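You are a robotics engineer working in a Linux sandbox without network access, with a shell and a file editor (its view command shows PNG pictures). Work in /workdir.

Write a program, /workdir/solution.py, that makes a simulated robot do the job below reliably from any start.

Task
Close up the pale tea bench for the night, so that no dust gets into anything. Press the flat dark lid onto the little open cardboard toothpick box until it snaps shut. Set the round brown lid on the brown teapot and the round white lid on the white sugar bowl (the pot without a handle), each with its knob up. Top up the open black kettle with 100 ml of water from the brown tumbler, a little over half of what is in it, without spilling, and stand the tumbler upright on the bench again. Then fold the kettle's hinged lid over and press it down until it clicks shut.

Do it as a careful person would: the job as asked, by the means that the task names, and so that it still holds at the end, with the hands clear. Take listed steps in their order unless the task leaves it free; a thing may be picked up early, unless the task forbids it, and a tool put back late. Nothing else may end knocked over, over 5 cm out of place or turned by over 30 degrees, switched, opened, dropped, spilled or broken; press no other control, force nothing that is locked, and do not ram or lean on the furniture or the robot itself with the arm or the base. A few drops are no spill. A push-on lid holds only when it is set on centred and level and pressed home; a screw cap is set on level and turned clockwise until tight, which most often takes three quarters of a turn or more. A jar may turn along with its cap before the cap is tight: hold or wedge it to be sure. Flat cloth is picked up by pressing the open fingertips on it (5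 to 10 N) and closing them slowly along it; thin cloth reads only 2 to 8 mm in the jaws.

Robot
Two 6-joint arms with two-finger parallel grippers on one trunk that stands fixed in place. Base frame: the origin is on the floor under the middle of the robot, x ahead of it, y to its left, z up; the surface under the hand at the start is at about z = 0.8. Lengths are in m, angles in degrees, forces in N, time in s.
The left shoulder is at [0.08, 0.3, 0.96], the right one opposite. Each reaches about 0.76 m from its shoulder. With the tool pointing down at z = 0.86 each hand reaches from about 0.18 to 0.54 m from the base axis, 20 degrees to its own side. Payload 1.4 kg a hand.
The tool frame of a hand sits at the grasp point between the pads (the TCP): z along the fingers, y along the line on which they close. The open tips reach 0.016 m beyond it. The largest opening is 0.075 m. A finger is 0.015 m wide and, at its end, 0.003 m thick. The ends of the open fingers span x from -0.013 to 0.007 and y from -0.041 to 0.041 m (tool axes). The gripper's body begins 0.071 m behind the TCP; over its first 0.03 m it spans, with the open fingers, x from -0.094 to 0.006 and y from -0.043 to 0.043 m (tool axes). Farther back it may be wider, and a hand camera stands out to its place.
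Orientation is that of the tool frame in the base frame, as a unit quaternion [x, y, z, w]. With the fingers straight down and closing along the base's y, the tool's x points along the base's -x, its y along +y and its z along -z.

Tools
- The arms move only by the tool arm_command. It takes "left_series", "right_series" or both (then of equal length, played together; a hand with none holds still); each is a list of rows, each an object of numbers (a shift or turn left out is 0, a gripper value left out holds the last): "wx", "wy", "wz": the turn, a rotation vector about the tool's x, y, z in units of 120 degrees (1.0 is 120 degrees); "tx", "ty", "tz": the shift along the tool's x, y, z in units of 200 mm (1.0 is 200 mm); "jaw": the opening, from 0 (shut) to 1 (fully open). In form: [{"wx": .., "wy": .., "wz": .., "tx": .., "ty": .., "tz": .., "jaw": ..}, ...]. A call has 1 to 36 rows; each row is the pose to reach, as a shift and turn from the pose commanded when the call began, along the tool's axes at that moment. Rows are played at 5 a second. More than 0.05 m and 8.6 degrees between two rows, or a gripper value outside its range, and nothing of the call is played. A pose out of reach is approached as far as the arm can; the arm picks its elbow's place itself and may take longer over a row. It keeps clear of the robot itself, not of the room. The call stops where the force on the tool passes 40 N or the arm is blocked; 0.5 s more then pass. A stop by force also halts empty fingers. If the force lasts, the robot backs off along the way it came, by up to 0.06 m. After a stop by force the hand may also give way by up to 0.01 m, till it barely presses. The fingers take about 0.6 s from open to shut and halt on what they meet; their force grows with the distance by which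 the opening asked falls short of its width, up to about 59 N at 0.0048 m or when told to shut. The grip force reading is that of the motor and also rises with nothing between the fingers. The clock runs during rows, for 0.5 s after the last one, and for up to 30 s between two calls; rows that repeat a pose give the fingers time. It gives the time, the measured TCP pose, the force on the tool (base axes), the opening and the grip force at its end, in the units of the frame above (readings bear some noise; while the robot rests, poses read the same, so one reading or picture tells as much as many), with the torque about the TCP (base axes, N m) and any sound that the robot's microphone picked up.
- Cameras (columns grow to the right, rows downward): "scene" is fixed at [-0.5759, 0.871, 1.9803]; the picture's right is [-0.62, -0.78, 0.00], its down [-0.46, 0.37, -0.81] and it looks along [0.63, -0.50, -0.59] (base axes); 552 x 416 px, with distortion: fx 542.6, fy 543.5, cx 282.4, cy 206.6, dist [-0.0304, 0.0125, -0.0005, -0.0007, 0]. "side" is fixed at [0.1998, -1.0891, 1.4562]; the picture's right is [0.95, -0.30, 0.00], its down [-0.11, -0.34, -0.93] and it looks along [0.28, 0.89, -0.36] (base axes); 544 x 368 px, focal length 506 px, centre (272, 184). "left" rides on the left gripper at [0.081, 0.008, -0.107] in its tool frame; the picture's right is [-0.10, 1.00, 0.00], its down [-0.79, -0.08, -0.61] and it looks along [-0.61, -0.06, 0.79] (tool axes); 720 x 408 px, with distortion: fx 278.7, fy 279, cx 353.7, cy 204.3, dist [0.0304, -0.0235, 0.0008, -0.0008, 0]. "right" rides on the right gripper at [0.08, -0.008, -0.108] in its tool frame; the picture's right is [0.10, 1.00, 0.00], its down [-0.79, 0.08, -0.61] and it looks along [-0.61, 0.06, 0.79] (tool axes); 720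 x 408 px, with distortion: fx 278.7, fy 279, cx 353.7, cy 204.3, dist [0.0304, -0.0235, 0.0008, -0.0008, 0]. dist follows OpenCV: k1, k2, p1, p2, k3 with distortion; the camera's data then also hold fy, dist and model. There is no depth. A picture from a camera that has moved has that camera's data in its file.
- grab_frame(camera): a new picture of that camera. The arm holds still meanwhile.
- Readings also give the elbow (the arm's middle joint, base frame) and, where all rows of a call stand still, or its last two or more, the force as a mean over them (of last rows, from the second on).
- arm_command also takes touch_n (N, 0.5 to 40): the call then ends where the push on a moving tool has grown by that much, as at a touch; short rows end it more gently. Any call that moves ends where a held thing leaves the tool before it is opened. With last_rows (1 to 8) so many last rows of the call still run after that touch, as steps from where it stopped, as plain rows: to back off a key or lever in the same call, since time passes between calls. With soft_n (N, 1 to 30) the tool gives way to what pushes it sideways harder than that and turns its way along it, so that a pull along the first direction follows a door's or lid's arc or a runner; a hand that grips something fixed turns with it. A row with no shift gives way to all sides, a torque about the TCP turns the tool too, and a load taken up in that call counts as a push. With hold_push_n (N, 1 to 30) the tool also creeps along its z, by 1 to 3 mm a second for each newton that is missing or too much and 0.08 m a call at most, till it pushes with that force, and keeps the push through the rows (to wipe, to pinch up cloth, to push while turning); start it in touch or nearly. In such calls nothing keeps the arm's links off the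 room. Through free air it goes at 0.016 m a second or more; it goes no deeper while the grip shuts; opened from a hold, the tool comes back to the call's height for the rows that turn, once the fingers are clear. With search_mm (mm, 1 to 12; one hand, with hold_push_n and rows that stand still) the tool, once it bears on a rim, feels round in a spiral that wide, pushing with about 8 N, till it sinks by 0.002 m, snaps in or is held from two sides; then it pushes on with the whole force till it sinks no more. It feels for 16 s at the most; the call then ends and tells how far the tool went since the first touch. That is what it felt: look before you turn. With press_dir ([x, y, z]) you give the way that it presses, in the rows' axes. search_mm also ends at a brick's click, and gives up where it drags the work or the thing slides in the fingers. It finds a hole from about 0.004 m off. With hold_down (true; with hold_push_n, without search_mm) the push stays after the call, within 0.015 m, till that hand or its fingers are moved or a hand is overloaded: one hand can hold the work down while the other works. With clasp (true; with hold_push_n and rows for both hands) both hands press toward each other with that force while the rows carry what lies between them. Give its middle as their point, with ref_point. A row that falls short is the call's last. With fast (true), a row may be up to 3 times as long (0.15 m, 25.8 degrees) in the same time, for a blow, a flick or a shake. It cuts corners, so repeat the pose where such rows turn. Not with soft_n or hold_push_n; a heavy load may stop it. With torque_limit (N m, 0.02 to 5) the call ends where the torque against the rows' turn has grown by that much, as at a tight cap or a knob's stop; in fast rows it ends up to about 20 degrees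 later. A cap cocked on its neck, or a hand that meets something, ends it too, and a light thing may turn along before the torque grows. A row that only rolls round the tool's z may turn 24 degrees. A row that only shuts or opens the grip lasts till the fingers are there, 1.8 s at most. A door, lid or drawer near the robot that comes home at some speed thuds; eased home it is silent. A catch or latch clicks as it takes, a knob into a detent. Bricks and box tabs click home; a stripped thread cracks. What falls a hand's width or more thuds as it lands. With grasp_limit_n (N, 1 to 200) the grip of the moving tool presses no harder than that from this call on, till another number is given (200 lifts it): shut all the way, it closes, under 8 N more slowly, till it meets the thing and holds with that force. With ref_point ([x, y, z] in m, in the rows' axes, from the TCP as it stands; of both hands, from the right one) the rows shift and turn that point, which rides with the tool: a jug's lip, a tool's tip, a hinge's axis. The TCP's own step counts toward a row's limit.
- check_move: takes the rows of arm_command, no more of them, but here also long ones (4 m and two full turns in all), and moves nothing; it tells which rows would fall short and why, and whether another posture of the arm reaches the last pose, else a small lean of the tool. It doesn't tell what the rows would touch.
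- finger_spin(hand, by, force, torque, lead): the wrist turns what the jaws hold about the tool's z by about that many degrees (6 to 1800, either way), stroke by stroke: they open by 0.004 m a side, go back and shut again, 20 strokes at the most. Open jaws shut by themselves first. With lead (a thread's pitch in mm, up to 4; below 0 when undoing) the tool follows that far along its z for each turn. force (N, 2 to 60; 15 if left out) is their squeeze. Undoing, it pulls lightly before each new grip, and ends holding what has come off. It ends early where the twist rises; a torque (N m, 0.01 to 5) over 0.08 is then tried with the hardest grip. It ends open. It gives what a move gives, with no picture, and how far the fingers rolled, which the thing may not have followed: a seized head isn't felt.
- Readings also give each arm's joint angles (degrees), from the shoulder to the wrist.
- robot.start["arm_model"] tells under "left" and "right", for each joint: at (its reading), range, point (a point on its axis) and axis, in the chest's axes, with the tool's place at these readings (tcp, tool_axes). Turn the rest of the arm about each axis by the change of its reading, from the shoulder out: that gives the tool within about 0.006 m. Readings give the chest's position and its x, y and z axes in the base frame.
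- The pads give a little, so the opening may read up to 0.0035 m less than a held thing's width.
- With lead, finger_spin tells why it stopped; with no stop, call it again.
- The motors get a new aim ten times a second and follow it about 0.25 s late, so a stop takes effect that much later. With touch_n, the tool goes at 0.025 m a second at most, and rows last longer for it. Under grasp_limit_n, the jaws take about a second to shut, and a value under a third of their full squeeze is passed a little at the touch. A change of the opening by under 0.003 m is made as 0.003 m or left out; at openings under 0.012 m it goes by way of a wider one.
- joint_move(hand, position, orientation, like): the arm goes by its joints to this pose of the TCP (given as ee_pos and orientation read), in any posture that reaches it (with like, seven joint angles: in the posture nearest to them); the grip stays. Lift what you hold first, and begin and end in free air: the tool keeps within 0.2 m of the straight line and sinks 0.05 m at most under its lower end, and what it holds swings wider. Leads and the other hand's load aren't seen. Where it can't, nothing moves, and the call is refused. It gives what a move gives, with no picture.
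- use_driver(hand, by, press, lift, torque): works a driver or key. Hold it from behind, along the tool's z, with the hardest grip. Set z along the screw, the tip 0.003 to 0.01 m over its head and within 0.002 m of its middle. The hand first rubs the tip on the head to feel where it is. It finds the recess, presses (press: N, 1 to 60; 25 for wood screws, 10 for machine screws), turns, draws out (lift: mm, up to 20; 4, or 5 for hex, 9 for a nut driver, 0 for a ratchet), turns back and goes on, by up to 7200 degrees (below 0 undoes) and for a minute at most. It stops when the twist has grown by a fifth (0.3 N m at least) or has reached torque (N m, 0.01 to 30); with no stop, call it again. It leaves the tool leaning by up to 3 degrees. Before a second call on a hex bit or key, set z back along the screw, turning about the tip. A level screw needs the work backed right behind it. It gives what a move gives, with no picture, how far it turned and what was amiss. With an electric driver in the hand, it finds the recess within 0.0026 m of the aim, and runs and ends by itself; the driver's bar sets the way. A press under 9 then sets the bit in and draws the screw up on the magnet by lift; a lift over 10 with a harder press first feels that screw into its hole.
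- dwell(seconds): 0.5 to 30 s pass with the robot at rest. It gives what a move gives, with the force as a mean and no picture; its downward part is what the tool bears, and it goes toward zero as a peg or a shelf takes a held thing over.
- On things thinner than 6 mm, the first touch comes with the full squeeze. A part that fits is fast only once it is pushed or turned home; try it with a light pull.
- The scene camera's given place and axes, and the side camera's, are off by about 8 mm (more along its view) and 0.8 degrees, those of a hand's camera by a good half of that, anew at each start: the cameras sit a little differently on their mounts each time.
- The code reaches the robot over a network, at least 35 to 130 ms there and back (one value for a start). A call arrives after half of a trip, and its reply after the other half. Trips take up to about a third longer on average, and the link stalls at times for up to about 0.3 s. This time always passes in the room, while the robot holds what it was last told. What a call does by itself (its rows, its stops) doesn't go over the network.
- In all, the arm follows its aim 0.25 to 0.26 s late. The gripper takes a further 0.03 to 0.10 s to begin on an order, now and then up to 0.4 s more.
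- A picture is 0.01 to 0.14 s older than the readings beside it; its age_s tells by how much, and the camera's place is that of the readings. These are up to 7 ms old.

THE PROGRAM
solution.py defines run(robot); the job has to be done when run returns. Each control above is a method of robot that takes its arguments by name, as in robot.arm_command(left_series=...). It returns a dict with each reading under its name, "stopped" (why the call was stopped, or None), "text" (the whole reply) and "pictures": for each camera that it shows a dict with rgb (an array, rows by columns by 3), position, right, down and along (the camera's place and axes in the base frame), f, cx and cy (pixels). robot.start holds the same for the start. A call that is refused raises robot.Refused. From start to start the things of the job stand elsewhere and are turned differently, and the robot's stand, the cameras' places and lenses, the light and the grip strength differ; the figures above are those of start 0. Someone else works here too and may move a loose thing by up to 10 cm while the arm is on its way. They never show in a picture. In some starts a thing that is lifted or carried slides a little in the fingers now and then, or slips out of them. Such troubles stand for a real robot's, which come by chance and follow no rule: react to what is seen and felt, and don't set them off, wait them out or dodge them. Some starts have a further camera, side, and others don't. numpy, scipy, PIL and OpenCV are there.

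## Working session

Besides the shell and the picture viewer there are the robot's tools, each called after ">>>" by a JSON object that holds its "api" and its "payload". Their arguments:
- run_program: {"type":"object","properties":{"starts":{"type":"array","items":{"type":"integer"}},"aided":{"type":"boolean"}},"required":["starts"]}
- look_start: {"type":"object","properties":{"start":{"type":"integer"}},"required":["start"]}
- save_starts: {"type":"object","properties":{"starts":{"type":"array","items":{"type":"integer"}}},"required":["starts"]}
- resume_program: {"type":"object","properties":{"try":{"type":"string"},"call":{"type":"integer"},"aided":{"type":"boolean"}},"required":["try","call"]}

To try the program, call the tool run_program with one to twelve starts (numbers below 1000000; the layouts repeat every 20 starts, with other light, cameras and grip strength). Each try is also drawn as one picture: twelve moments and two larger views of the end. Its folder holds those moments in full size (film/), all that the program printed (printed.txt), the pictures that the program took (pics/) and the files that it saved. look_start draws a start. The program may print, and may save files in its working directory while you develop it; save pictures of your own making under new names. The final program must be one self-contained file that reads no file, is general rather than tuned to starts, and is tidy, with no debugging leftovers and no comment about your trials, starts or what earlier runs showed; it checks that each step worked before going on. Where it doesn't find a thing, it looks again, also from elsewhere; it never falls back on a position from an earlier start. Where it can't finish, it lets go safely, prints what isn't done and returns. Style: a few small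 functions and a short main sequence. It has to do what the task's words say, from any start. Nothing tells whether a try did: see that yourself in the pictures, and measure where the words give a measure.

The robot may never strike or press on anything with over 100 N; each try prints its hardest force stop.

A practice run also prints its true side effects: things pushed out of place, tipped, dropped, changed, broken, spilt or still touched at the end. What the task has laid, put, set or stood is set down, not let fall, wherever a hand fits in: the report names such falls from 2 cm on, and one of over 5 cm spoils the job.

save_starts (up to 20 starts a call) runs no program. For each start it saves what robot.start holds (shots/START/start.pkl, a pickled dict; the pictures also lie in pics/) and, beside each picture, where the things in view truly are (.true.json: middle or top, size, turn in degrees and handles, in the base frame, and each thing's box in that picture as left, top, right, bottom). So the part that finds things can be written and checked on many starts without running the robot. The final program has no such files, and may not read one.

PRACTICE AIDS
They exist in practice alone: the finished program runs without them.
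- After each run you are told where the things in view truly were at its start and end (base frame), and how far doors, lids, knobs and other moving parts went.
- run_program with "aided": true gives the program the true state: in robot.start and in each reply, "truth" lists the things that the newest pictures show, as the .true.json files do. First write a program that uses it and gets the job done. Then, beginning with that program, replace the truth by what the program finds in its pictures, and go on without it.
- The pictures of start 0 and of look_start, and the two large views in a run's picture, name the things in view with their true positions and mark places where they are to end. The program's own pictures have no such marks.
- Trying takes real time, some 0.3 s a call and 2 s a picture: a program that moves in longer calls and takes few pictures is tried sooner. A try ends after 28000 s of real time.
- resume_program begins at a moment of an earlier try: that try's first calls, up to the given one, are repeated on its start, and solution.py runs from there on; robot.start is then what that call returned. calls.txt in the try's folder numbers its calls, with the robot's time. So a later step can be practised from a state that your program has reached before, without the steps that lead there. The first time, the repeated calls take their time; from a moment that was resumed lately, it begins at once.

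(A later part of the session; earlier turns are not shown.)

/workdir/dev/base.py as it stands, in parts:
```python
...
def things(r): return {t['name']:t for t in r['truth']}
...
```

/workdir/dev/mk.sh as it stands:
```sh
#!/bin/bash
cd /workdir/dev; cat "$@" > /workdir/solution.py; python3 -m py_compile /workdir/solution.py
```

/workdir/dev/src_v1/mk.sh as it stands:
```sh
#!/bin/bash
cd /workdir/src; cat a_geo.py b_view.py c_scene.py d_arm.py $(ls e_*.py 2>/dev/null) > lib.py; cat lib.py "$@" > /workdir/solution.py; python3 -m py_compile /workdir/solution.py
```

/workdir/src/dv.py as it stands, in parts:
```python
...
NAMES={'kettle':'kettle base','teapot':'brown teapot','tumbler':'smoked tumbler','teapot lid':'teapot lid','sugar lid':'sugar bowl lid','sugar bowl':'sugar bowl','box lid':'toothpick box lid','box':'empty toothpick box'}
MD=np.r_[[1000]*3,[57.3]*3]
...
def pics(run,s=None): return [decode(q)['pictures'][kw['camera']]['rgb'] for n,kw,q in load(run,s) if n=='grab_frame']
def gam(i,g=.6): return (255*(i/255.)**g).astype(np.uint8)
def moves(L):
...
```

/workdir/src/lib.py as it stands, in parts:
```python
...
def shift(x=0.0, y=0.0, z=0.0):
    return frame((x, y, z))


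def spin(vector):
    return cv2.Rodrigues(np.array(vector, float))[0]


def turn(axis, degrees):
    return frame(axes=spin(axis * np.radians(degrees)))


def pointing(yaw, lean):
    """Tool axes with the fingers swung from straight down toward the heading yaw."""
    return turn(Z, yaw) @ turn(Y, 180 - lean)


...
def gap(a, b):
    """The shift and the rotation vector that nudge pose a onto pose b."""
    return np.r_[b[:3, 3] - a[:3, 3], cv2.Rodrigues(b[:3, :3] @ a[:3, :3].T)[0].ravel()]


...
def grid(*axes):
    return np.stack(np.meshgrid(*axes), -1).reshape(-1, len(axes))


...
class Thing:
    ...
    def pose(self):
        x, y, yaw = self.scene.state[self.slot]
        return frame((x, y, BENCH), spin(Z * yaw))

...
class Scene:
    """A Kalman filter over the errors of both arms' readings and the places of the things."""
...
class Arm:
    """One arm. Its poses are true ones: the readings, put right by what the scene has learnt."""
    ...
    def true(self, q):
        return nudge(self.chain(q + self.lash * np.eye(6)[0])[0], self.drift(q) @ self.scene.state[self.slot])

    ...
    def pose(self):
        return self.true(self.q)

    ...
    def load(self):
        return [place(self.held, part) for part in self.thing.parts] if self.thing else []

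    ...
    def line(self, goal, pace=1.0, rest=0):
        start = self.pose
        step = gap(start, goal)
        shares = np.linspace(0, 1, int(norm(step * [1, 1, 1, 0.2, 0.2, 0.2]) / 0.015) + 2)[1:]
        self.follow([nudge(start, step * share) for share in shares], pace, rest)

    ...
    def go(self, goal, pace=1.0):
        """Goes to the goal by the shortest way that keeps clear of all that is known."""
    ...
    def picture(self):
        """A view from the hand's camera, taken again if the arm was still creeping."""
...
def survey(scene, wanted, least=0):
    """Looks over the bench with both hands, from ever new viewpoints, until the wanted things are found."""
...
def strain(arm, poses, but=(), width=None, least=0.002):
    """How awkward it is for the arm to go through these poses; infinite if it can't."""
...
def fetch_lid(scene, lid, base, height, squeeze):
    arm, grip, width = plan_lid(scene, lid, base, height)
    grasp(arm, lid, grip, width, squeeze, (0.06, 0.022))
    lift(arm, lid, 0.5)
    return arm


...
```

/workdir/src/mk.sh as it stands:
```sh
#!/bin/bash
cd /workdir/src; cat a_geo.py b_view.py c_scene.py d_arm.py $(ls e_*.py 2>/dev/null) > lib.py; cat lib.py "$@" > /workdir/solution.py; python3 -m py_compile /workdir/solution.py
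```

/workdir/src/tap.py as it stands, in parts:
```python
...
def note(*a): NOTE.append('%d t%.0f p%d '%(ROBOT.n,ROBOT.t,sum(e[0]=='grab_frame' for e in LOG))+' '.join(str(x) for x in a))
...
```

>>> {"api": "run_program", "payload": {"starts": [2,5,7], "aided": true}}

```text
start 2: the program ran to its end; ended at 91 s after 63 calls; force stops 0; side effects: pick box tipped; pick box was pushed out of place; pick box/cap is still touched; picture: runs/026_start2/film.png
truly, at the start (base frame, m): empty toothpick box middle [0.408, 0.073, 0.81], turned 57.0 degrees; teapot lid middle [0.414, -0.223, 0.816], turned -40.0 degrees; brown teapot middle [0.562, -0.295, 0.847], turned 108.0 degrees; sugar bowl lid middle [0.408, -0.049, 0.818], turned 41.0 degrees; sugar bowl middle [0.702, -0.103, 0.832], turned 149.0 degrees; smoked tumbler middle [0.58, 0.28, 0.865], turned 90.0 degrees; kettle middle [0.64, 0.087, 0.914], turned -90.0 degrees; tea bench top [0.58, -0.15, 0.8], turned 90.0 degrees; kettle lid middle [0.641, 0.065, 1.072], turned to 82.0 degrees (shut 0.0, open 82.0); white guest towel middle [0.474, 0.34, 0.812], its own corners [[0.528, 0.278, 0.803], [0.531, 0.283, 0.809], [0.553, 0.297, 0.807], [0.529, 0.276, 0.819]], 29% lying open; toothpick box lid middle [0.43, 0.18, 0.804], turned 90.0 degrees; blue teacup middle [0.5, -0.55, 0.836], turned -140.0 degrees; kettle switch middle [0.543, 0.063, 0.838], turned to 0.0 degrees (shut 0.0, open 14.0); towel warmer switch middle [0.588, 0.54, 0.834], turned to -7.0 degrees (shut -7.0, open 7.0); kettle base middle [0.64, 0.118, 0.811], turned -90.0 degrees; tea tray middle [0.54, -0.64, 0.825], turned 90.0 degrees
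truly, at the end (base frame, m): empty toothpick box middle [0.406, 0.068, 0.874], turned 61.0 degrees; teapot lid middle [0.414, -0.223, 0.816], turned -40.0 degrees; brown teapot middle [0.562, -0.295, 0.847], turned 108.0 degrees; sugar bowl lid middle [0.408, -0.049, 0.818], turned 41.0 degrees; sugar bowl middle [0.702, -0.103, 0.832], turned 149.0 degrees; smoked tumbler middle [0.58, 0.28, 0.865], turned 90.0 degrees; kettle middle [0.64, 0.087, 0.914], turned -90.0 degrees; tea bench top [0.58, -0.15, 0.8], turned 90.0 degrees; kettle lid middle [0.641, 0.065, 1.072], turned to 82.0 degrees (shut 0.0, open 82.0); toothpick box lid middle [0.415, 0.072, 0.902], turned 56.0 degrees; kettle switch middle [0.543, 0.063, 0.838], turned to 0.0 degrees (shut 0.0, open 14.0); kettle base middle [0.64, 0.118, 0.811], turned -90.0 degrees; white guest towel middle [0.474, 0.34, 0.812], its own corners [[0.528, 0.278, 0.803], [0.531, 0.283, 0.809], [0.553, 0.297, 0.807], [0.529, 0.276, 0.819]], 29% lying open; blue teacup middle [0.5, -0.55, 0.836], turned -140.0 degrees
truly, parts that move: kettle lid turns from 0 (shut) to 82 (open) degrees: 82 at the start, 82 to 82 on the way, 82 at the end; kettle switch turns from 0 (shut) to 14 (open) degrees: 0 at the start, 0 to 0 on the way, 0 at the end; towel warmer switch turns from -7 (shut) to 7 (open) degrees: -7 at the start, -7 to -7 on the way, -7 at the end; teapot cupboard left door turns from 0 (shut) to 95 (open) degrees: 0 at the start, 0 to 0 on the way, 0 at the end

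start 5: the program ran to its end; ended at 173 s after 131 calls; force stops 0; side effects: pick box tipped; pick box was pushed out of place; pick box/cap is still touched; pick box does not stay where it was left; picture: runs/026_start5/film.png
truly, at the start (base frame, m): empty toothpick box middle [0.421, 0.052, 0.81], turned 134.0 degrees; teapot lid middle [0.4, -0.205, 0.816], turned -101.0 degrees; brown teapot middle [0.587, -0.277, 0.847], turned -155.0 degrees; sugar bowl lid middle [0.416, -0.056, 0.818], turned -46.0 degrees; sugar bowl middle [0.58, -0.07, 0.832], turned 90.0 degrees; smoked tumbler middle [0.58, 0.28, 0.865], turned 90.0 degrees; kettle middle [0.64, 0.087, 0.914], turned -90.0 degrees; kettle lid middle [0.641, 0.065, 1.072], turned to 82.0 degrees (shut 0.0, open 82.0); white guest towel middle [0.474, 0.34, 0.812], its own corners [[0.528, 0.278, 0.803], [0.531, 0.283, 0.809], [0.553, 0.297, 0.807], [0.529, 0.276, 0.819]], 29% lying open; toothpick box lid middle [0.43, 0.18, 0.804], turned 90.0 degrees; blue teacup middle [0.5, -0.55, 0.836], turned -140.0 degrees; kettle switch middle [0.543, 0.063, 0.838], turned to 0.0 degrees (shut 0.0, open 14.0); towel warmer switch middle [0.588, 0.54, 0.834], turned to -7.0 degrees (shut -7.0, open 7.0); kettle base middle [0.64, 0.118, 0.811], turned -90.0 degrees; tea tray middle [0.54, -0.64, 0.825], turned 90.0 degrees; teaspoon middle [0.61, -0.65, 0.816], turned 95.0 degrees
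truly, at the end (base frame, m): empty toothpick box middle [0.404, 0.05, 0.872], turned 128.0 degrees; teapot lid middle [0.4, -0.205, 0.816], turned -101.0 degrees; brown teapot middle [0.587, -0.277, 0.847], turned -155.0 degrees; sugar bowl lid middle [0.416, -0.056, 0.818], turned -46.0 degrees; sugar bowl middle [0.58, -0.07, 0.832], turned 90.0 degrees; smoked tumbler middle [0.58, 0.28, 0.865], turned 90.0 degrees; kettle middle [0.64, 0.087, 0.914], turned -90.0 degrees; tea bench top [0.58, -0.15, 0.8], turned 90.0 degrees; kettle lid middle [0.641, 0.065, 1.072], turned to 82.0 degrees (shut 0.0, open 82.0); toothpick box lid middle [0.408, 0.053, 0.898], turned 134.0 degrees; kettle switch middle [0.543, 0.063, 0.838], turned to 0.0 degrees (shut 0.0, open 14.0); kettle base middle [0.64, 0.118, 0.811], turned -90.0 degrees; white guest towel middle [0.474, 0.34, 0.812], its own corners [[0.528, 0.278, 0.803], [0.531, 0.283, 0.809], [0.553, 0.297, 0.807], [0.529, 0.276, 0.819]], 29% lying open; blue teacup middle [0.5, -0.55, 0.836], turned -140.0 degrees
truly, parts that move: kettle lid turns from 0 (shut) to 82 (open) degrees: 82 at the start, 82 to 82 on the way, 82 at the end; kettle switch turns from 0 (shut) to 14 (open) degrees: 0 at the start, 0 to 0 on the way, 0 at the end; towel warmer switch turns from -7 (shut) to 7 (open) degrees: -7 at the start, -7 to -7 on the way, -7 at the end; dial turns from 0 (shut) to 355 (open) degrees: 0 at the start, 0 to 0 on the way, 0 at the end; teapot cupboard left door turns from 0 (shut) to 95 (open) degrees: 0 at the start, 0 to 0 on the way, 0 at the end

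start 7: the program ran to its end; ended at 293 s after 224 calls; force stops 0; side effects: pick box was pushed out of place; pick box/cap is still touched; pick box does not stay where it was left; picture: runs/026_start7/film.png
truly, at the start (base frame, m): empty toothpick box middle [0.355, 0.043, 0.81], turned -153.0 degrees; teapot lid middle [0.35, -0.208, 0.816], turned 177.0 degrees; brown teapot middle [0.536, -0.255, 0.847], turned -38.0 degrees; sugar bowl lid middle [0.341, -0.078, 0.818], turned 84.0 degrees; sugar bowl middle [0.53, -0.07, 0.832], turned 90.0 degrees; smoked tumbler middle [0.53, 0.28, 0.865], turned 90.0 degrees; kettle middle [0.59, 0.087, 0.914], turned -90.0 degrees; kettle lid middle [0.591, 0.065, 1.072], turned to 82.0 degrees (shut 0.0, open 82.0); white guest towel middle [0.424, 0.34, 0.812], its own corners [[0.478, 0.278, 0.803], [0.481, 0.283, 0.809], [0.503, 0.297, 0.807], [0.479, 0.276, 0.819]], 29% lying open; toothpick box lid middle [0.38, 0.18, 0.804], turned 90.0 degrees; blue teacup middle [0.45, -0.55, 0.836], turned -140.0 degrees; kettle switch middle [0.493, 0.063, 0.838], turned to 0.0 degrees (shut 0.0, open 14.0); kettle base middle [0.59, 0.118, 0.811], turned -90.0 degrees; towel warmer switch middle [0.538, 0.54, 0.834], turned to -7.0 degrees (shut -7.0, open 7.0); tea tray middle [0.49, -0.64, 0.825], turned 90.0 degrees; tea strainer middle [0.76, -0.4, 0.824], turned 98.0 degrees
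truly, at the end (base frame, m): empty toothpick box middle [0.35, 0.046, 0.882], turned -156.0 degrees; teapot lid middle [0.35, -0.208, 0.816], turned 177.0 degrees; brown teapot middle [0.536, -0.255, 0.847], turned -38.0 degrees; sugar bowl lid middle [0.341, -0.078, 0.818], turned 84.0 degrees; sugar bowl middle [0.53, -0.07, 0.832], turned 90.0 degrees; smoked tumbler middle [0.53, 0.28, 0.865], turned 90.0 degrees; kettle middle [0.59, 0.087, 0.914], turned -90.0 degrees; tea bench top [0.53, -0.15, 0.8], turned 90.0 degrees; kettle lid middle [0.591, 0.065, 1.072], turned to 82.0 degrees (shut 0.0, open 82.0); toothpick box lid middle [0.35, 0.043, 0.9], turned 26.0 degrees; kettle switch middle [0.493, 0.063, 0.838], turned to 0.0 degrees (shut 0.0, open 14.0); kettle base middle [0.59, 0.118, 0.811], turned -90.0 degrees; white guest towel middle [0.424, 0.34, 0.812], its own corners [[0.478, 0.278, 0.803], [0.481, 0.283, 0.809], [0.503, 0.297, 0.807], [0.479, 0.276, 0.819]], 29% lying open; blue teacup middle [0.45, -0.55, 0.836], turned -140.0 degrees
truly, parts that move: kettle lid turns from 0 (shut) to 82 (open) degrees: 82 at the start, 82 to 82 on the way, 82 at the end; kettle switch turns from 0 (shut) to 14 (open) degrees: 0 at the start, 0 to 0 on the way, 0 at the end; towel warmer switch turns from -7 (shut) to 7 (open) degrees: -7 at the start, -7 to -7 on the way, -7 at the end; dial turns from 0 (shut) to 355 (open) degrees: 0 at the start, 0 to 0 on the way, 0 at the end; teapot cupboard left door turns from 0 (shut) to 95 (open) degrees: 0 at the start, 0 to 0 on the way, 0 at the end
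```

```bash
cd /workdir; for s in 2 5 7; do echo == $s; grep -h "TRIAL\|HANG\|TROUBLE\|close_on" runs/026_start$s/notes.txt | cut -c1-200; done; python3 - <<'EOF'
import json
t=json.load(open('/workdir/shots/2/pics/000_scene.true.json')) if False else None
EOF
ls shots/2 shots/2/pics
```

```text
== 2
38 t60 p8 close_on left box lid w61.7 lean15 [ 0.1  0.5 -1.4 -0.   0.1 -0.2]
60 t86 p12 TRIAL [-1 -1] [-0.8 -1.3 -0.2] -6 -9 21 y-1 t12/0 | -3 -4 17 y-1 t11/0 | -1 -3 16 y-1 t12/0 |  1 -1 14 y-1 t12/0 |  0 -2 13 y-1 t1/1 F4 up5.9 
63 t91 p12 HANG
== 5
37 t62 p8 close_on left box lid w36.9 lean15 [-0.8  0.1 -1.  -0.   0.1  0. ]
71 t101 p16 TRIAL [-1 -1] [-0.8 -1.3 -0.2] -6 -8 20 y-1 t12/0 | -3 -6 17 y-1 t11/1 | -3 -6 17 y 0 t12/1 | -2 -6 17 y 0 t11/1 | -2 -5 13 y-2 t0/0 F7 up7.8 
100 t135 p22 TRIAL [1 1] [0.4 1.1 0.1]  6  9 21 y 0 t12/0 |  1  5 19 y 0 t12/0 | -1  2 15 y-1 t12/0 | -1  1 15 y-1 t12/0 |  0  0  8 y 0 t0/0 F1 up1.3 
128 t168 p28 TRIAL [ 1 -1] [-0.6 -0.8  0.5]  6 -8 18 y 1 t15/0 |  5 -5 15 y 1 t15/0 |  4 -5 15 y 1 t16/0 |  4 -5 15 y 1 t16/1 |  2 -1 16 y 0 t9/0 F10 up10.7 
131 t173 p28 HANG
== 7
37 t58 p8 close_on left box lid w61.8 lean15 [-0.7  1.1 -0.9  0.1  0.1  0.1]
59 t84 p12 TRIAL [-1 -1] [-0.8 -1.3 -0.2]  5  5 15 y 0 t13/0 |  1  5 16 y 0 t12/0 | -1  3 15 y 0 t12/0 | -0  1 14 y-1 t12/0 | -0 -1  8 y 0 t1/0 F1 up1.2 
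78 t108 p14 TRIAL [1 1] [0.4 1.1 0.1] -8 -6 22 y 0 t11/0 | -3 -5 17 y 0 t11/0 | -2 -1 17 y 0 t11/0 | -1 -0 17 y 0 t11/0 |  0  0  8 y 0 t1/0 F2 up1.0 
98 t133 p16 TRIAL [ 1 -1] [-0.6 -0.8  0.5] -7  8 21 y 2 t12/0 | -2  4 18 y 2 t12/0 |  0  2 15 y 2 t12/0 | -0  1 14 y 1 t12/0 |  1  3 13 y 0 t1/1 F4 up6.3 
117 t157 p18 TRIAL [-1  1] [ 1.6  0.3 -0.9]  4 -8 21 y-1 t11/0 |  0 -1 18 y-1 t11/0 | -0 -3 15 y 1 t11/0 | -0 -1 15 y 0 t11/0 | -0 -1  8 y 0 t0/0 F1 up1.1 
134 t178 p20 TRIAL [-1 -1] [-1.   1.6  0.1]  7  5 19 y 0 t13/0 |  3  4 18 y 0 t12/0 |  0  2 16 y-1 t12/0 | -0  1 14 y-1 t12/0 |  0  0  8 y 0 t1/0 F-0 up1.3 
152 t200 p22 TRIAL [1 1] [-1.7 -0.1 -0.8] -2 -8 21 y-2 t11/0 |  0 -6 15 y-2 t10/0 |  1 -0 16 y 0 t11/0 |  0 -1 16 y 0 t11/0 |  0  0  8 y 0 t1/0 F0 up0.9 
169 t222 p24 TRIAL [ 1 -1] [-0.6 -0.5 -0.5] -7  8 22 y 1 t12/0 | -1  6 18 y 0 t12/0 |  0  4 15 y 0 t12/0 |  0  3 15 y 0 t12/0 |  0  3 13 y 1 t1/1 F4 up6.1 
187 t245 p26 TRIAL [-1  1] [ 0.6 -0.1 -0.4]  4 -5 22 y 1 t11/0 |  1 -3 17 y 0 t11/0 | -0 -1 15 y 0 t11/0 |  0 -1 15 y 1 t11/0 |  1 -0  8 y 0 t1/0 F0 up1.3 
204 t266 p28 TRIAL [-1 -1] [ 0.4  0.8 -1.2]  6  6 17 y-1 t13/0 |  2  4 18 y-1 t12/0 | -1  3 15 y-1 t12/0 | -0  2 15 y-1 t12/0 | -0 -1  8 y 0 t1/0 F1 up1.0 
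221 t288 p30 TRIAL [1 1] [-0.3 -1.  -0.1] -3 -9 19 y 0 t10/0 | -3 -1 17 y 0 t11/0 | -2 -0 17 y 0 t11/1 | -3  1 17 y 1 t11/1 | -1  2 11 y 1 t0/4 F6 up5.9 
224 t293 p30 HANG
shots/2:
pics
start.pkl

shots/2/pics:
000_left.json
000_left.png
000_left.true.json
000_right.json
000_right.png
000_right.true.json
000_scene.json
000_scene.png
000_scene.true.json
000_side.json
000_side.png
000_side.true.json
```

```bash
cd /workdir/src; cat dv.py | head -60; cat tr.py rel.py; python3 -c "
import json;d=json.load(open('/workdir/shots/2/pics/000_scene.true.json'));print(json.dumps([t for t in (d if isinstance(d,list) else d['things']) if 'tooth' in t['name']]))"
```

```text
import sys,glob,pickle,time; sys.path.insert(0,'/workdir/dev')
from lib import *
from vw import sheet,plot
np.set_printoptions(precision=1,suppress=True,linewidth=200)
NAMES={'kettle':'kettle base','teapot':'brown teapot','tumbler':'smoked tumbler','teapot lid':'teapot lid','sugar lid':'sugar bowl lid','sugar bowl':'sugar bowl','box lid':'toothpick box lid','box':'empty toothpick box'}
MD=np.r_[[1000]*3,[57.3]*3]
def folder(run,s=None): return sorted(glob.glob(f'/workdir/runs/{int(run):03d}_start{"*" if s is None else s}'))
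def load(run,s=None): return pickle.load(open(folder(run,s)[0]+'/log.pkl','rb'))
def runstarts(run): return sorted(int(d.split('start')[1]) for d in folder(run))
def decode(r): return {**r,'pictures':{c:{**p,'rgb':cv2.imdecode(p['rgb'],1)} for c,p in r['pictures'].items()}}
class Fake:
    def __init__(s,st): s.start=st
    def dwell(s,seconds): return None
    def grab_frame(s,camera): return decode(s.frame)
_read=Arm.read
Arm.read=lambda a,r: r and _read(a,r)
def replay(L):
    "yields (scene, arm, truth) at each picture; arm.picture() gives it"
    r=Fake(L[0][2]); sc=Scene(); arms={s:Arm(r,sc,s) for s in('left','right')}; T={t['name']:t for t in r.start.get('truth',[])}
    for name,kw,q in L[1:]:
        if name=='mark': continue
        for t in q.get('truth',[]) or []: T[t['name']]=t
        if name=='grab_frame':
            if kw['camera'] in arms: r.frame=q; yield sc,arms[kw['camera']],T
        elif 'left_ee_pos' in q:
            for a in arms.values(): a.read(q)
def dots(im,uv,col):
    for u,v in uv:
        if abs(u)<900 and abs(v)<900: cv2.circle(im,(int(u*16),int(v*16)),12,col,-1,cv2.LINE_AA,4)
def show(v,sc=None,parts=(),gamma=.7):
    im=(255*(np.clip(v.rgb,0,255)/255.)**gamma).astype(np.uint8)
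    for P in ([t.solids() for t in sc.standing()] if sc else [])+list(parts): dots(im,v.project(v.outline(P,70)[0]),(0,255,0))
    return im
def terr(t,T):
    u=T.get(NAMES[t.name])
    if not u: return np.full(3,np.nan)
    c=np.array(u['centre'][:2]); 
    if t.name=='teapot': c=c+.003*np.array([np.cos(np.radians(u['yaw'])),np.sin(np.radians(u['yaw']))])
    dy=(np.degrees(t.scene.state[t.slot][2])-u['yaw']+t.period/2)%t.period-t.period/2 if t.period else 0
    return np.r_[(t.pose[:2,3]-c)*1000,dy]
def pics(run,s=None): return [decode(q)['pictures'][kw['camera']]['rgb'] for n,kw,q in load(run,s) if n=='grab_frame']
def gam(i,g=.6): return (255*(i/255.)**g).astype(np.uint8)
def moves(L):
    "yields (index, arm, kw, reply) after each arm_command, with arm.command tracked"
    r=Fake(L[0][2]); sc=Scene(); arms={s:Arm(r,sc,s) for s in('left','right')}; n=0
    for name,kw,q in L[1:]:
        if name=='mark': continue
        n+=1
        if 'left_ee_pos' in q:
            for a in arms.values(): a.read(q)
        for s,a in arms.items():
            if name=='arm_command' and s+'_series' in kw:
                w=kw[s+'_series'][-1]; a.command=a.reading if q['stopped'] else a.command@nudge(np.eye(4),np.array([w[k] for k in('tx','ty','tz','wx','wy','wz')])*np.repeat([.2,np.radians(120)],3)); yield n,a,kw,q
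"tr.py run start [names]: changes of the truth through a run"
from dv import *
L=load(*sys.argv[1:3]); last={}; n=0; p=0; held=None
for name,kw,q in L:
    if name=='mark': held=q['thing']; continue
    n+=name!='start'; p+=name=='grab_frame'
    for t in q.get('truth',[]) or []:
        if 'centre' not in t: continue
        k=t['name']; v=np.r_[np.array(t['centre'])*1000,t.get('yaw',0),t.get('tilt',0)]
        if len(sys.argv)>3 and not any(s in k for s in sys.argv[3:]): continue
        if k in last and np.abs(v-last[k]).max()>.5: print(n,'p%d'%p,k,v,v-last[k])
        last[k]=v
"rel.py run start from to lidname basename: true relative pose through calls"
from dv import *
run,s,i,j,ln,bn=sys.argv[1:7]; T={}
for n,a,kw,q in moves(load(run,s)):
    for t in q.get('truth',[]) or []: T[t['name']]=t
    if int(i)<=n<=int(j):
        l,b=T[NAMES[ln]],T[NAMES[bn]]
        print(n,a.side[0],(np.array(l['centre'])-b['centre'])*1000,(l['yaw']-b['yaw']+90)%180-90,l['tilt'],b['tilt'],'| read',a.reading[:3,3]*1000,(gap(a.reading,a.command)*MD)[:3],a.force,[l for l in q['text'].splitlines() if l.startswith('heard')])
[{"name": "empty toothpick box", "centre": [0.408, 0.073, 0.81], "size": [0.06, 0.035, 0.02], "yaw": 57.0, "tilt": 0, "foot_top_z": [0.8, 0.82], "box": [314, 237, 333, 268]}, {"name": "toothpick box lid", "centre": [0.43, 0.18, 0.804], "size": [0.062, 0.037, 0.008], "yaw": 90.0, "tilt": 0, "foot_top_z": [0.8, 0.808], "box": [322, 282, 342, 297]}]
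```

```bash
cd /workdir/src; cat > rel.py <<'EOF'
"rel.py run start from to lidname basename: true relative pose (base's frame) through calls"
from dv import *
run,s,i,j,ln,bn=sys.argv[1:7]; T={}; b0=None
for n,a,kw,q in moves(load(run,s)):
    for t in q.get('truth',[]) or []: T[t['name']]=t
    if int(i)<=n<=int(j):
        l,b=T[NAMES[ln]],T[NAMES[bn]]; b0=b0 or (np.array(b['centre']),a.reading[:3,3]); R=spin(-Z*np.radians(b['yaw']))
        print(n,a.side[0],R@(np.array(l['centre'])-b['centre'])*1000,(l['yaw']-b['yaw']+90)%180-90,l['tilt'],b['tilt'],'box',R@(b['centre']-b0[0])*1000,b['yaw'],'| read',R@(a.reading[:3,3]-b0[1])*1000,R@(gap(a.reading,a.command)*MD)[:3],R@a.force,[l for l in q['text'].splitlines() if l.startswith('heard')])
EOF
python3 rel.py 26 5 62 74 "box lid" box;python3 rel.py 26 2 51 63 "box lid" box;  python3 rel.py 26 7 212 224 "box lid" box; python3 rel.py 26 7 89 100 "box lid" box
```

```text
63 l [-25.1 -21.7  45. ] -1.0 12 0 box [0. 0. 0.] 134.0 | read [0. 0. 0.] [-1.2 -1.2 -4. ] [ 4.8  2.3 -0.6] []
64 l [-16. -18.  25.] -1.0 12 0 box [0. 0. 0.] 134.0 | read [  9.1   3.9 -19.9] [-0.8 -1.   0.1] [ 1.4  0.6 -0.2] []
65 l [ -8.9 -15.   17. ] 0.0 12 0 box [0. 0. 0.] 134.0 | read [ 16.1   8.9 -27.4] [-1.3  0.   5.6] [-4.4 -2.7 -0.8] []
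66 l [-6.2 -7.9 20. ] -1.0 12 0 box [0. 0. 0.] 134.0 | read [ 18.3  16.4 -24.5] [-0.5 -0.8  3.9] [-5.  -2.5 -0.2] []
67 l [-3.4 -6.4 17. ] -1.0 11 1 box [0. 0. 0.] 134.0 | read [ 21.3  17.4 -27.1] [0.9 0.5 1.4] [-6.6 -2.7 -1. ] []
68 l [-3.4 -6.4 17. ] 0.0 12 1 box [0.7 0.7 0. ] 134.0 | read [ 22.6  18.4 -27.7] [ 3.9  3.4 -3. ] [ 0.1 -1.5  0.9] []
69 l [-2.  -6.4 17. ] 0.0 11 1 box [-0.   1.4  0. ] 134.0 | read [ 23.7  19.5 -28.3] [ 7.7  6.6 -7.8] [-3.8 -3.5  3.9] []
70 l [-1.4 -4.2 15. ] -2.0 3 0 box [0.  2.8 0. ] 135.0 | read [ 25.   24.4 -32. ] [ 12.8   7.4 -17.2] [-2.8 -2.9  6.3] []
71 l [-2.1 -4.9 13. ] -2.0 0 0 box [0.  2.8 0. ] 135.0 | read [ 24.5  24.2 -34.9] [ 18.5   8.5 -23.8] [ 2.2 -1.2  6.6] []
72 l [-2.8 -4.2 14. ] -2.0 0 0 box [0.  2.8 0. ] 135.0 | read [ 23.6  23.1 -33.3] [ 0.8  1.1 -1.6] [ 3.2  0.5 -1.3] []
73 l [ 1.5 -4.2 18. ] -1.0 1 0 box [0.6 3.5 0. ] 134.0 | read [ 27.4  24.9 -28.5] [-3.4 -0.3  8.6] [ 0.1 -0.1 -2.8] []
74 l [ 3.6 -3.5 90. ] -1.0 1 0 box [0.6 3.5 0. ] 134.0 | read [30.  25.2 42.8] [-0.9  0.   7.9] [-1.8  0.1 -2.4] []
52 l [-25.  -25.8  40. ] -1.0 11 0 box [0. 0. 0.] 57.0 | read [0. 0. 0.] [-1.  -1.  -2.4] [ 0.9  6.  -1.5] []
53 l [-21.8 -17.8  26. ] -1.0 12 0 box [0. 0. 0.] 57.0 | read [  5.5   7.6 -13.7] [ 2.1 -1.   2.4] [-0.8 -6.   0.9] []
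54 l [-11.2 -12.1  22. ] 0.0 12 0 box [0. 0. 0.] 57.0 | read [ 16.6  13.2 -17.8] [ 2.2 -0.7  5.2] [-1.1 -5.3  0.5] []
55 l [-6.2 -8.8 21. ] -1.0 12 0 box [0. 0. 0.] 57.0 | read [ 21.5  16.5 -18.8] [ 1.5 -0.3  4.8] [ -1.3 -10.4   0.5] []
56 l [-3.1 -4.4 17. ] -1.0 11 0 box [0. 0. 0.] 57.0 | read [ 24.5  20.5 -22.9] [ 1.3 -0.7  4.9] [-1.3 -6.  -0.1] []
57 l [-0.6 -2.8 16. ] -1.0 12 0 box [0. 0. 0.] 57.0 | read [ 26.8  22.2 -24.7] [ 1.4 -0.3  4.4] [-0.2 -5.4 -0.8] []
58 l [ 0.5 -0.8 14. ] -1.0 12 0 box [0.8 0.5 0. ] 57.0 | read [ 28.6  25.1 -26.3] [ 1.5 -1.3  4.4] [-0.6 -4.9 -0.4] []
59 l [ 0.3 -2.2 13. ] 0.0 1 1 box [2.2 0.3 0. ] 57.0 | read [ 30.   25.9 -28.6] [ 1.5  0.5 -1.2] [-0.2 -4.3  1.9] []
60 l [ 0.3 -2.2 13. ] -1.0 1 1 box [2.2 0.3 0. ] 57.0 | read [ 30.   25.4 -29. ] [ 1.5  3.1 -6.5] [-0.8 -0.9  4.3] []
61 l [-0.3 -1.4 13. ] -1.0 1 1 box [ 2.8 -0.6  0. ] 57.0 | read [ 29.5  25.1 -28.4] [ 0.6  0.2 -0.6] [-0.2  0.6  0. ] []
62 l [ 0.3 -2.2 15. ] -1.0 1 5 box [2.3 3.9 3. ] 57.0 | read [ 29.4  28.7 -23.1] [ 0.6 -3.3  9.1] [-0.5 -0.7 -2.6] []
63 l [ 7.4 -5.1 27. ] -5.0 1 29 box [-4.9 -1.5 65. ] 61.0 | read [30.5 19.1 51.1] [-0.3 -0.5  6.7] [ 0.8  0.1 -1.9] []
213 l [-21.4 -19.8  43. ] 0.0 11 0 box [0. 0. 0.] -155.0 | read [0. 0. 0.] [-0.1  0.4  2.4] [-0.1  3.1  0.4] []
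214 l [-20.7 -13.5  39. ] 0.0 12 0 box [0. 0. 0.] -155.0 | read [ 2.   6.6 -4.4] [ 4.  -0.5 -4. ] [-0.5 -1.4  0.3] []
215 l [-6.9 -7.8 26. ] 0.0 11 0 box [0. 0. 0.] -155.0 | read [ 16.   11.8 -16.9] [ 1.5 -0.1 -3.9] [-0.4 -0.6  0.4] []
216 l [-2.9 -8.6 19. ] 0.0 10 0 box [0. 0. 0.] -155.0 | read [ 19.3  12.4 -23.1] [-0.5  3.3 -1.7] [ 1.7 -3.4  1.7] []
217 l [-2.7 -1.  17. ] 0.0 11 0 box [0. 0. 0.] -155.0 | read [ 19.6  19.5 -25. ] [ 0.4  2.9 -1. ] [ 0.8 -2.7  0.5] []
218 l [-2.2 -0.1 17. ] 0.0 11 1 box [0.8 1.8 0. ] -155.0 | read [ 21.2  21.8 -25.7] [ 2.4  2.7 -2.2] [-1.1 -3.1  1.9] []
219 l [-2.7  1.3 17. ] 1.0 11 1 box [0.8 4.  0. ] -155.0 | read [ 21.1  25.2 -25.3] [ 6.1  0.6 -4.7] [-1.9  1.6  3. ] []
220 l [-1.4  1.8 12. ] 0.0 1 4 box [3.4 5.  2. ] -155.0 | read [ 25.6  29.  -27. ] [  6.2  -2.1 -10.2] [ 0.4 -4.1  4.2] []
221 l [-1.4  1.8 11. ] 1.0 0 4 box [3.9 5.9 2. ] -155.0 | read [ 25.6  29.2 -27.3] [  6.1  -4.9 -15.3] [ 0.3 -6.4  6.5] []
222 l [-1.4  1.8 12. ] 1.0 0 5 box [3.9 5.9 2. ] -155.0 | read [ 24.   29.1 -26. ] [ 1.6  0.1 -1.3] [ 0.9 -1.5  0.9] []
223 l [-1.4  1.8 13. ] 1.0 1 7 box [5.3 1.9 7. ] -155.0 | read [ 26.1  25.9 -19.6] [-0.4  3.2  7.2] [-0.3 -1.3 -3.8] []
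224 l [ 0.8  1.8 18. ] 2.0 0 17 box [ 0.5  8.5 72. ] -156.0 | read [22.6 32.1 50. ] [1.5 1.8 6.8] [ 1.   0.2 -2.7] []
90 l [-18.6  27.4  39. ] 1.0 12 0 box [0. 0. 0.] -153.0 | read [0. 0. 0.] [-0.7 -0.7 -3.4] [ 2.6 -4.5 -1.8] []
91 l [-15.1  16.7  24. ] 1.0 13 0 box [0. 0. 0.] -153.0 | read [  4.2 -10.5 -13.8] [-1.2  0.1  3.2] [-1.2  5.1 -1.1] []
92 l [-13.3  11.3  25. ] 2.0 12 0 box [0. 0. 0.] -153.0 | read [  7.6 -15.4 -13.8] [ 1.  -0.   3.6] [-2.4  5.2  0.3] []
93 l [-7.1  8.1 21. ] 2.0 12 0 box [0. 0. 0.] -153.0 | read [ 14.1 -19.  -17.7] [2.  0.5 3.8] [-3.3  4.7 -0.8] []
94 l [-2.2  4.5 18. ] 2.0 12 0 box [0. 0. 0.] -153.0 | read [ 19.1 -21.8 -20.3] [2.  0.9 3.1] [-3.4  6.  -0.1] []
95 l [ 0.   2.2 15. ] 2.0 12 0 box [0. 0. 0.] -153.0 | read [ 21.3 -24.2 -23.9] [2.5 1.2 3.5] [-2.9  3.8  0. ] []
96 l [-0.4  1.4 14. ] 1.0 12 0 box [ 3.1 -0.5  0. ] -152.0 | read [ 23.6 -26.  -25. ] [2.  1.4 4. ] [-1.1  2.7 -0.9] []
97 l [ 0.1  2.2 13. ] 0.0 1 1 box [ 3.1 -0.5  0. ] -152.0 | read [ 24.6 -27.7 -28.5] [ 2.2 -1.  -1.9] [-1.8  3.3  1.7] []
98 l [ 0.5  3.1 13. ] 0.0 1 1 box [ 3.1 -0.5  0. ] -152.0 | read [ 24.7 -27.4 -28.8] [ 1.9 -3.6 -7.5] [-1.5  2.8  4.5] []
99 l [-0.4  3.6 14. ] 0.0 1 1 box [ 3.1 -0.5  0. ] -152.0 | read [ 24.  -27.3 -28. ] [ 0.7 -0.2 -0.8] [ 0.9 -1.3  0. ] []
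100 l [ 0.9 -0.5 20. ] 0.0 1 0 box [ 3.1 -0.5  0. ] -152.0 | read [ 25.1 -30.8 -21.1] [-0.3  3.3  7.2] [-1.  -0.2 -3. ] []
```

```bash
cd /workdir/src; cat > t32.py <<'EOF'
from dv import *
run,s,i,j=sys.argv[1:5]
for n,a,kw,q in moves(load(run,s)):
    if int(i)<=n<=int(j):
        T={t['name']:t for t in q.get('truth',[])}
        print(n,[{k:v for k,v in T[k].items() if k not in('name','box')} for k in T if 'tooth' in k])
EOF
python3 t32.py 26 5 66 69; python3 t32.py 26 7 217 218; python3 t32.py 26 7 95 97;  for s in 4 5 6; do grep -h "hook_on\|press" ../runs/024_start$s/notes.txt; done; grep -h "hook_on\|press\|TRIAL" ../runs/02[0-3]_start2/notes.txt
```

```text
66 [{'centre': [0.421, 0.052, 0.81], 'size': [0.06, 0.035, 0.02], 'yaw': 134.0, 'tilt': 0, 'foot_top_z': [0.8, 0.82]}, {'centre': [0.431, 0.053, 0.83], 'size': [0.062, 0.037, 0.008], 'yaw': 133.0, 'tilt': 12, 'foot_top_z': [0.821, 0.839]}]
67 [{'centre': [0.421, 0.052, 0.81], 'size': [0.06, 0.035, 0.02], 'yaw': 134.0, 'tilt': 1, 'foot_top_z': [0.8, 0.82]}, {'centre': [0.428, 0.054, 0.827], 'size': [0.062, 0.037, 0.008], 'yaw': 133.0, 'tilt': 11, 'foot_top_z': [0.818, 0.837]}]
68 [{'centre': [0.42, 0.052, 0.81], 'size': [0.06, 0.035, 0.02], 'yaw': 134.0, 'tilt': 1, 'foot_top_z': [0.8, 0.82]}, {'centre': [0.427, 0.054, 0.827], 'size': [0.062, 0.037, 0.008], 'yaw': 134.0, 'tilt': 12, 'foot_top_z': [0.818, 0.837]}]
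69 [{'centre': [0.42, 0.051, 0.81], 'size': [0.06, 0.035, 0.02], 'yaw': 134.0, 'tilt': 1, 'foot_top_z': [0.799, 0.82]}, {'centre': [0.426, 0.054, 0.827], 'size': [0.062, 0.037, 0.008], 'yaw': 134.0, 'tilt': 11, 'foot_top_z': [0.817, 0.837]}]
217 [{'centre': [0.347, 0.053, 0.81], 'size': [0.06, 0.035, 0.02], 'yaw': -155.0, 'tilt': 0, 'foot_top_z': [0.8, 0.82]}, {'centre': [0.349, 0.055, 0.827], 'size': [0.062, 0.037, 0.008], 'yaw': 25.0, 'tilt': 11, 'foot_top_z': [0.818, 0.837]}]
218 [{'centre': [0.347, 0.051, 0.81], 'size': [0.06, 0.035, 0.02], 'yaw': -155.0, 'tilt': 1, 'foot_top_z': [0.799, 0.82]}, {'centre': [0.349, 0.052, 0.827], 'size': [0.062, 0.037, 0.008], 'yaw': 25.0, 'tilt': 11, 'foot_top_z': [0.818, 0.836]}]
95 [{'centre': [0.353, 0.046, 0.81], 'size': [0.06, 0.035, 0.02], 'yaw': -153.0, 'tilt': 0, 'foot_top_z': [0.8, 0.82]}, {'centre': [0.354, 0.044, 0.825], 'size': [0.062, 0.037, 0.008], 'yaw': 29.0, 'tilt': 12, 'foot_top_z': [0.815, 0.834]}]
96 [{'centre': [0.35, 0.045, 0.81], 'size': [0.06, 0.035, 0.02], 'yaw': -152.0, 'tilt': 0, 'foot_top_z': [0.8, 0.82]}, {'centre': [0.351, 0.044, 0.824], 'size': [0.062, 0.037, 0.008], 'yaw': 29.0, 'tilt': 12, 'foot_top_z': [0.814, 0.833]}]
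97 [{'centre': [0.35, 0.045, 0.81], 'size': [0.06, 0.035, 0.02], 'yaw': -152.0, 'tilt': 1, 'foot_top_z': [0.8, 0.82]}, {'centre': [0.351, 0.043, 0.823], 'size': [0.062, 0.037, 0.008], 'yaw': 28.0, 'tilt': 1, 'foot_top_z': [0.819, 0.828]}]
50 t79 p14 hook_on 5.4 [-3.4  1.3  7.2]
59 t91 p14 press False 
71 t109 p15 press True heard: snap
213 t372 p34 press True heard: click
45 t74 p10 hook_on 6.5 [-6.   3.6  4.9]
49 t79 p10 press True heard: snap
245 t426 p47 press True heard: click
46 t74 p10 hook_on 1.4 [-5.   1.   2.4]
49 t78 p10 press True heard: snap
211 t354 p31 press True heard: click
231 t387 p33 press True heard: click
42 t75 p10 hook_on 4.2 [-2.3  2.2  4.4]
45 t79 p10 press True heard: snap
204 t358 p33 press True heard: click
```

```bash
cd /workdir; grep -l "search_mm" -r src dev runs/*/calls.txt 2>/dev/null | head; cat src/x2.py src/x6.py | head -70; ls runs/007_start2 runs/026_start2; head -c 1500 runs/007_start2/printed.txt
```

```text
def run(robot):
    robot=Tap(robot)
    try:
        scene=begin(robot); lid,box=scene.things['box lid'],scene.things['box']
        arm,grip,width,seat=plan_box(scene,lid,box); print(arm.side,width,'lean',180-tilt(grip))
        arm.set_jaws(min(JAW,width+0.02))
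        approach(arm,lid,grip,(0.06,0.022))
        goal=lid.pose@grip; arm.line(goal,0.5); n=robot.n; print(arm.settle(goal,1.2),robot.n-n,mm(arm.pose,goal)); 
        print('seen',scene.look(arm,lid),mm(arm.pose,lid.pose@grip))
        r=arm.set_jaws(0,grasp_limit_n=20); st(arm,r,'grip'); r=arm.set_jaws(0); st(arm,r,'grip'); print(r['text'])
        exp=inv(arm.pose)@lid.pose; lid.stands=lid.loose=False
        arm.line(rise(arm.pose,0.05)); prior=np.diag((np.array([3,1,3,1,4,1])/[1000,1000,1000,57,57,57])**2)
        held=in_hand(arm,lid,exp,prior); print('held',mm(exp,held),tpose('box lid'),(arm.pose@held)[:3,3]*1000,tilt(arm.pose@held))
        arm.load=[place(held,p) for p in lid.parts]
        for h in(0.07,0.04,0.014):
            goal=rise(box.pose@seat@inv(held),h); (arm.go if h==.07 else arm.line)(goal); n=robot.n; ok=arm.settle(goal,1 if h<.02 else 3); b=box.pose
            print(h,ok,robot.n-n,mm(arm.pose,goal),scene.look(arm,box),mm(b,box.pose)); print('   ',tpose('box lid'),tpose('box'),mm(box.pose@seat,arm.pose@held))
        for h in(0.009,0.006,0.003,0,-.003,-.006,-.006,-.006,-.006,-.006):
            goal=rise(box.pose@seat@inv(held),h); r=arm.line(goal,.5); arm.picture(); st(arm,r,h); print('   ',tpose('box lid'),tpose('box'),mm(box.pose@seat,arm.pose@held))
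        mark('down',robot.n); print('n',robot.n)
        r=arm.set_jaws(width+.012); st(arm,r,'open'); arm.load=[]
        arm.line(rise(arm.pose,0.06)); arm.picture(); print('   ',tpose('box lid'),tpose('box'))
    finally: dump()

import pickle
def run(robot):
    scene=Scene(); arms=[Arm(robot,scene,s) for s in('left','right')]; a=arms[1]; R=[]
    a.line(shift(-0.02,0,0.06)@a.pose); a.line(a.home)
    for k,(rad,lean,z) in enumerate(((.62,58,.99),(.54,45,.99),(.36,0,.92))):
        top=a.around(10,rad,z+.045,lean)
        for rows in (2,4,7,12,20):
            for rep in range(2):
                a.go(shift(-.02,0.01*rep,.02)@top); 
                for h in (0,-.012,-.022,-.030,-.036,-.041,-.045):
                    g=rise(top,h); q=a.solve(g)
                    if q is None: continue
                    s=np.linspace(0,1,(rows if h else max(rows,6))+1)[1:]; s=s*s*(3-2*s)
                    a.play([a.q+(q-a.q)*x for x in s]+[q])
                    R.append((k,rows,rep,h,gap(g,a.pose),gap(a.reading,a.command),a.q))
    pickle.dump(R,open('R.pkl','wb'))
runs/007_start2:
calls.txt
film
film.png
log.pkl
pics
printed.txt
solution.py

runs/026_start2:
calls.txt
film
film.png
log.pkl
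notes.txt
pics
printed.txt
solution.py
left 0.037 lean 0.0
True 1 [-0.7  0.6 -0.3 -0.2  0.  -0.1]
seen True [-0.9  0.7 -0.4 -0.3  0.  -0.1]
grip p [429.1 176.6 815.7] f [-1.8  0.4  0.8] w37.1 g18  left joints allow a turn about the tool's z of: [220.0, -10.0]
grip p [429.1 176.5 815.7] f [-2.3  1.3  1. ] w37.1 g17  left joints allow a turn about the tool's z of: [220.0, -10.0]
time_s: 48.4
left_ee_pos: [0.4263, 0.175, 0.8171]
left_orientation: [-0.686, 0.727, -0.006, -0.013]
left_ft_force: [-2.3, 1.3, 1.0]
left_mean force: [-1.88, 0.94, 0.38]
left_moment: [0.01, 0.0, -0.02]
left_grip_width: 0.0371
left_grip_force: 17.4
left_joint angles: [11.7, 32.3, 0.0, 101.8, 46.2, 88.4, 98.4]
left_elbow: [0.218, 0.267, 1.183]
right_ee_pos: [0.2816, -0.2796, 1.0223]
right_orientation: [-0.034, 0.992, -0.008, 0.121]
right_ft_force: [1.1, 0.9, 1.4]
right_mean force: [1.78, 0.8, 1.6]
right_moment: [-0.02, 0.02, -0.01]
right_grip_width: 0.075
right_grip_force: 0.1
right_joint angles: [6.3, -13.1, 0.0, 105.7, 73.6, 92.0, 2.2]
right_elbow: [0.02, -0.3038, 1.2171]
left joints allow a turn about the tool's z of: [220.0, -10.0]
chest position: [0.0001, -0.0001, 0.9599]
chest axes: [[1.0, 0.0, 0.0], [0.0, 1.0, 0.0], [0.0, 0.0, 1.0]]
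held [ 0.1  1.  -0.9  0.3  0.4  0.2] box lid [0.426, 0.181, 0.845] y90.0 t0 [425.9 177.2 841.8] 0.9163410790079896
0.07 True 1 [-0.5 -1.1 -1.  -0.1 -0.1 -0.1] True [-0.2  0.   0.   0.   0.  -0.2]
    box lid [0.409, 0.074, 0.888] y57.0 t1 box [0.408, 0.073, 0.81] y57.0 t0 [ 0.9  1.1 71.4  0.1  0.   0.2]
0.04 
```

```bash
cd /workdir/src; cat > x8.py <<'EOF'

def _run(robot):
    scene = Scene()
    for arm in [Arm(robot, scene, side) for side in ("left", "right")]:
        arm.line(shift(-0.02, 0, 0.04) @ arm.pose); arm.line(arm.home)
    survey(scene, scene.things.values(), least=3)
    lid,box=scene.things['box lid'],scene.things['box']
    arm=fetch_lid(scene,lid,box,.013,25); o=scene.arms[1]
    arm.go(shift(.36,.05,1.1)@pointing(-55,100))
    c=(arm.pose@arm.held)[:3,3]; n=-(arm.pose@arm.held)[:3,2]; V=[]
    for yaw,lean,roll in grid(np.arange(0,121,15),np.arange(0,121,15),np.arange(-180,180,30)):
        t=pointing(yaw,lean)@turn(Z,roll); cam=t@o.mount
        for dx,dy in grid([0,-.5,.5],[0,-.4]):
            d=cam[:3,:3]@[dx,dy,1]; d/=norm(d)
            if -d@n>.7: V.append((d@n,shift(*c-.13*d-cam[:3,3])@t))
    V.sort(key=lambda v:v[0]); k=0
    for s,p in V[::3]:
        if strain(o,[p],least=.01)<12:
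            try: o.go(p); o.picture(); k+=1; note(s)
            except Trouble as t: note(t)
            if k>3: break
EOF
./mk.sh tap.py x8.py
```

```text
(no output)
```

>>> {"api": "run_program", "payload": {"starts": [7], "aided": true}}

```text
start 7: the program ran to its end; ended at 87 s after 52 calls; force stops 0; side effects: pick box/cap is still touched; picture: runs/027_start7/film.png
truly, at the start (base frame, m): empty toothpick box middle [0.355, 0.043, 0.81], turned -153.0 degrees; teapot lid middle [0.35, -0.208, 0.816], turned 177.0 degrees; brown teapot middle [0.536, -0.255, 0.847], turned -38.0 degrees; sugar bowl lid middle [0.341, -0.078, 0.818], turned 84.0 degrees; sugar bowl middle [0.53, -0.07, 0.832], turned 90.0 degrees; smoked tumbler middle [0.53, 0.28, 0.865], turned 90.0 degrees; kettle middle [0.59, 0.087, 0.914], turned -90.0 degrees; kettle lid middle [0.591, 0.065, 1.072], turned to 82.0 degrees (shut 0.0, open 82.0); white guest towel middle [0.424, 0.34, 0.812], its own corners [[0.478, 0.278, 0.803], [0.481, 0.283, 0.809], [0.503, 0.297, 0.807], [0.479, 0.276, 0.819]], 29% lying open; toothpick box lid middle [0.38, 0.18, 0.804], turned 90.0 degrees; blue teacup middle [0.45, -0.55, 0.836], turned -140.0 degrees; kettle switch middle [0.493, 0.063, 0.838], turned to 0.0 degrees (shut 0.0, open 14.0); kettle base middle [0.59, 0.118, 0.811], turned -90.0 degrees; towel warmer switch middle [0.538, 0.54, 0.834], turned to -7.0 degrees (shut -7.0, open 7.0); tea tray middle [0.49, -0.64, 0.825], turned 90.0 degrees; tea strainer middle [0.76, -0.4, 0.824], turned 98.0 degrees
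truly, at the end (base frame, m): empty toothpick box middle [0.355, 0.043, 0.81], turned -153.0 degrees; teapot lid middle [0.35, -0.208, 0.816], turned 177.0 degrees; brown teapot middle [0.536, -0.255, 0.847], turned -38.0 degrees; sugar bowl lid middle [0.341, -0.078, 0.818], turned 84.0 degrees; sugar bowl middle [0.53, -0.07, 0.832], turned 90.0 degrees; smoked tumbler middle [0.53, 0.28, 0.865], turned 90.0 degrees; kettle middle [0.59, 0.087, 0.914], turned -90.0 degrees; tea bench top [0.53, -0.15, 0.8], turned 90.0 degrees; kettle lid middle [0.591, 0.065, 1.072], turned to 82.0 degrees (shut 0.0, open 82.0); toothpick box lid middle [0.365, 0.041, 1.106], turned 35.0 degrees; kettle switch middle [0.493, 0.063, 0.838], turned to 0.0 degrees (shut 0.0, open 14.0); kettle base middle [0.59, 0.118, 0.811], turned -90.0 degrees; white guest towel middle [0.424, 0.34, 0.812], its own corners [[0.478, 0.278, 0.803], [0.481, 0.283, 0.809], [0.503, 0.297, 0.807], [0.479, 0.276, 0.819]], 29% lying open
truly, parts that move: kettle lid turns from 0 (shut) to 82 (open) degrees: 82 at the start, 82 to 82 on the way, 82 at the end; kettle switch turns from 0 (shut) to 14 (open) degrees: 0 at the start, 0 to 0 on the way, 0 at the end; towel warmer switch turns from -7 (shut) to 7 (open) degrees: -7 at the start, -7 to -7 on the way, -7 at the end; dial turns from 0 (shut) to 355 (open) degrees: 0 at the start, 0 to 0 on the way, 0 at the end; teapot cupboard left door turns from 0 (shut) to 95 (open) degrees: 0 at the start, 0 to 0 on the way, 0 at the end
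```

```bash
cd /workdir/src; tail -8 ../runs/027_start7/notes.txt; python3 - <<'EOF'
from dv import *
P=pics(27,7); print(len(P))
L=load(27,7); sides=[kw['camera'] for n,kw,q in L if n=='grab_frame']; print(sides)
ims=[gam(p,.45) for p in P[-4:]]
im=np.vstack([np.hstack(ims[:2]),np.hstack(ims[2:])])
cv2.imwrite('/workdir/view/a.png',im[...,::-1])
EOF
```

```text
26 t45 p6 survey
31 t52 p7 confirm box lid True [380.4 179.8]
34 t54 p8 confirm box lid True [380.1 180. ]
37 t59 p8 close_on left box lid w61.8 lean15 [-0.5  1.4 -1.3  0.1  0.1 -0.2]
43 t76 p9 -0.9878455255079023
46 t79 p10 -0.9838330803737433
49 t82 p11 -0.9817001505200356
52 t87 p12 -0.9727408744831649
12
['left', 'right', 'left', 'right', 'left', 'right', 'left', 'left', 'right', 'right', 'right', 'right']
```

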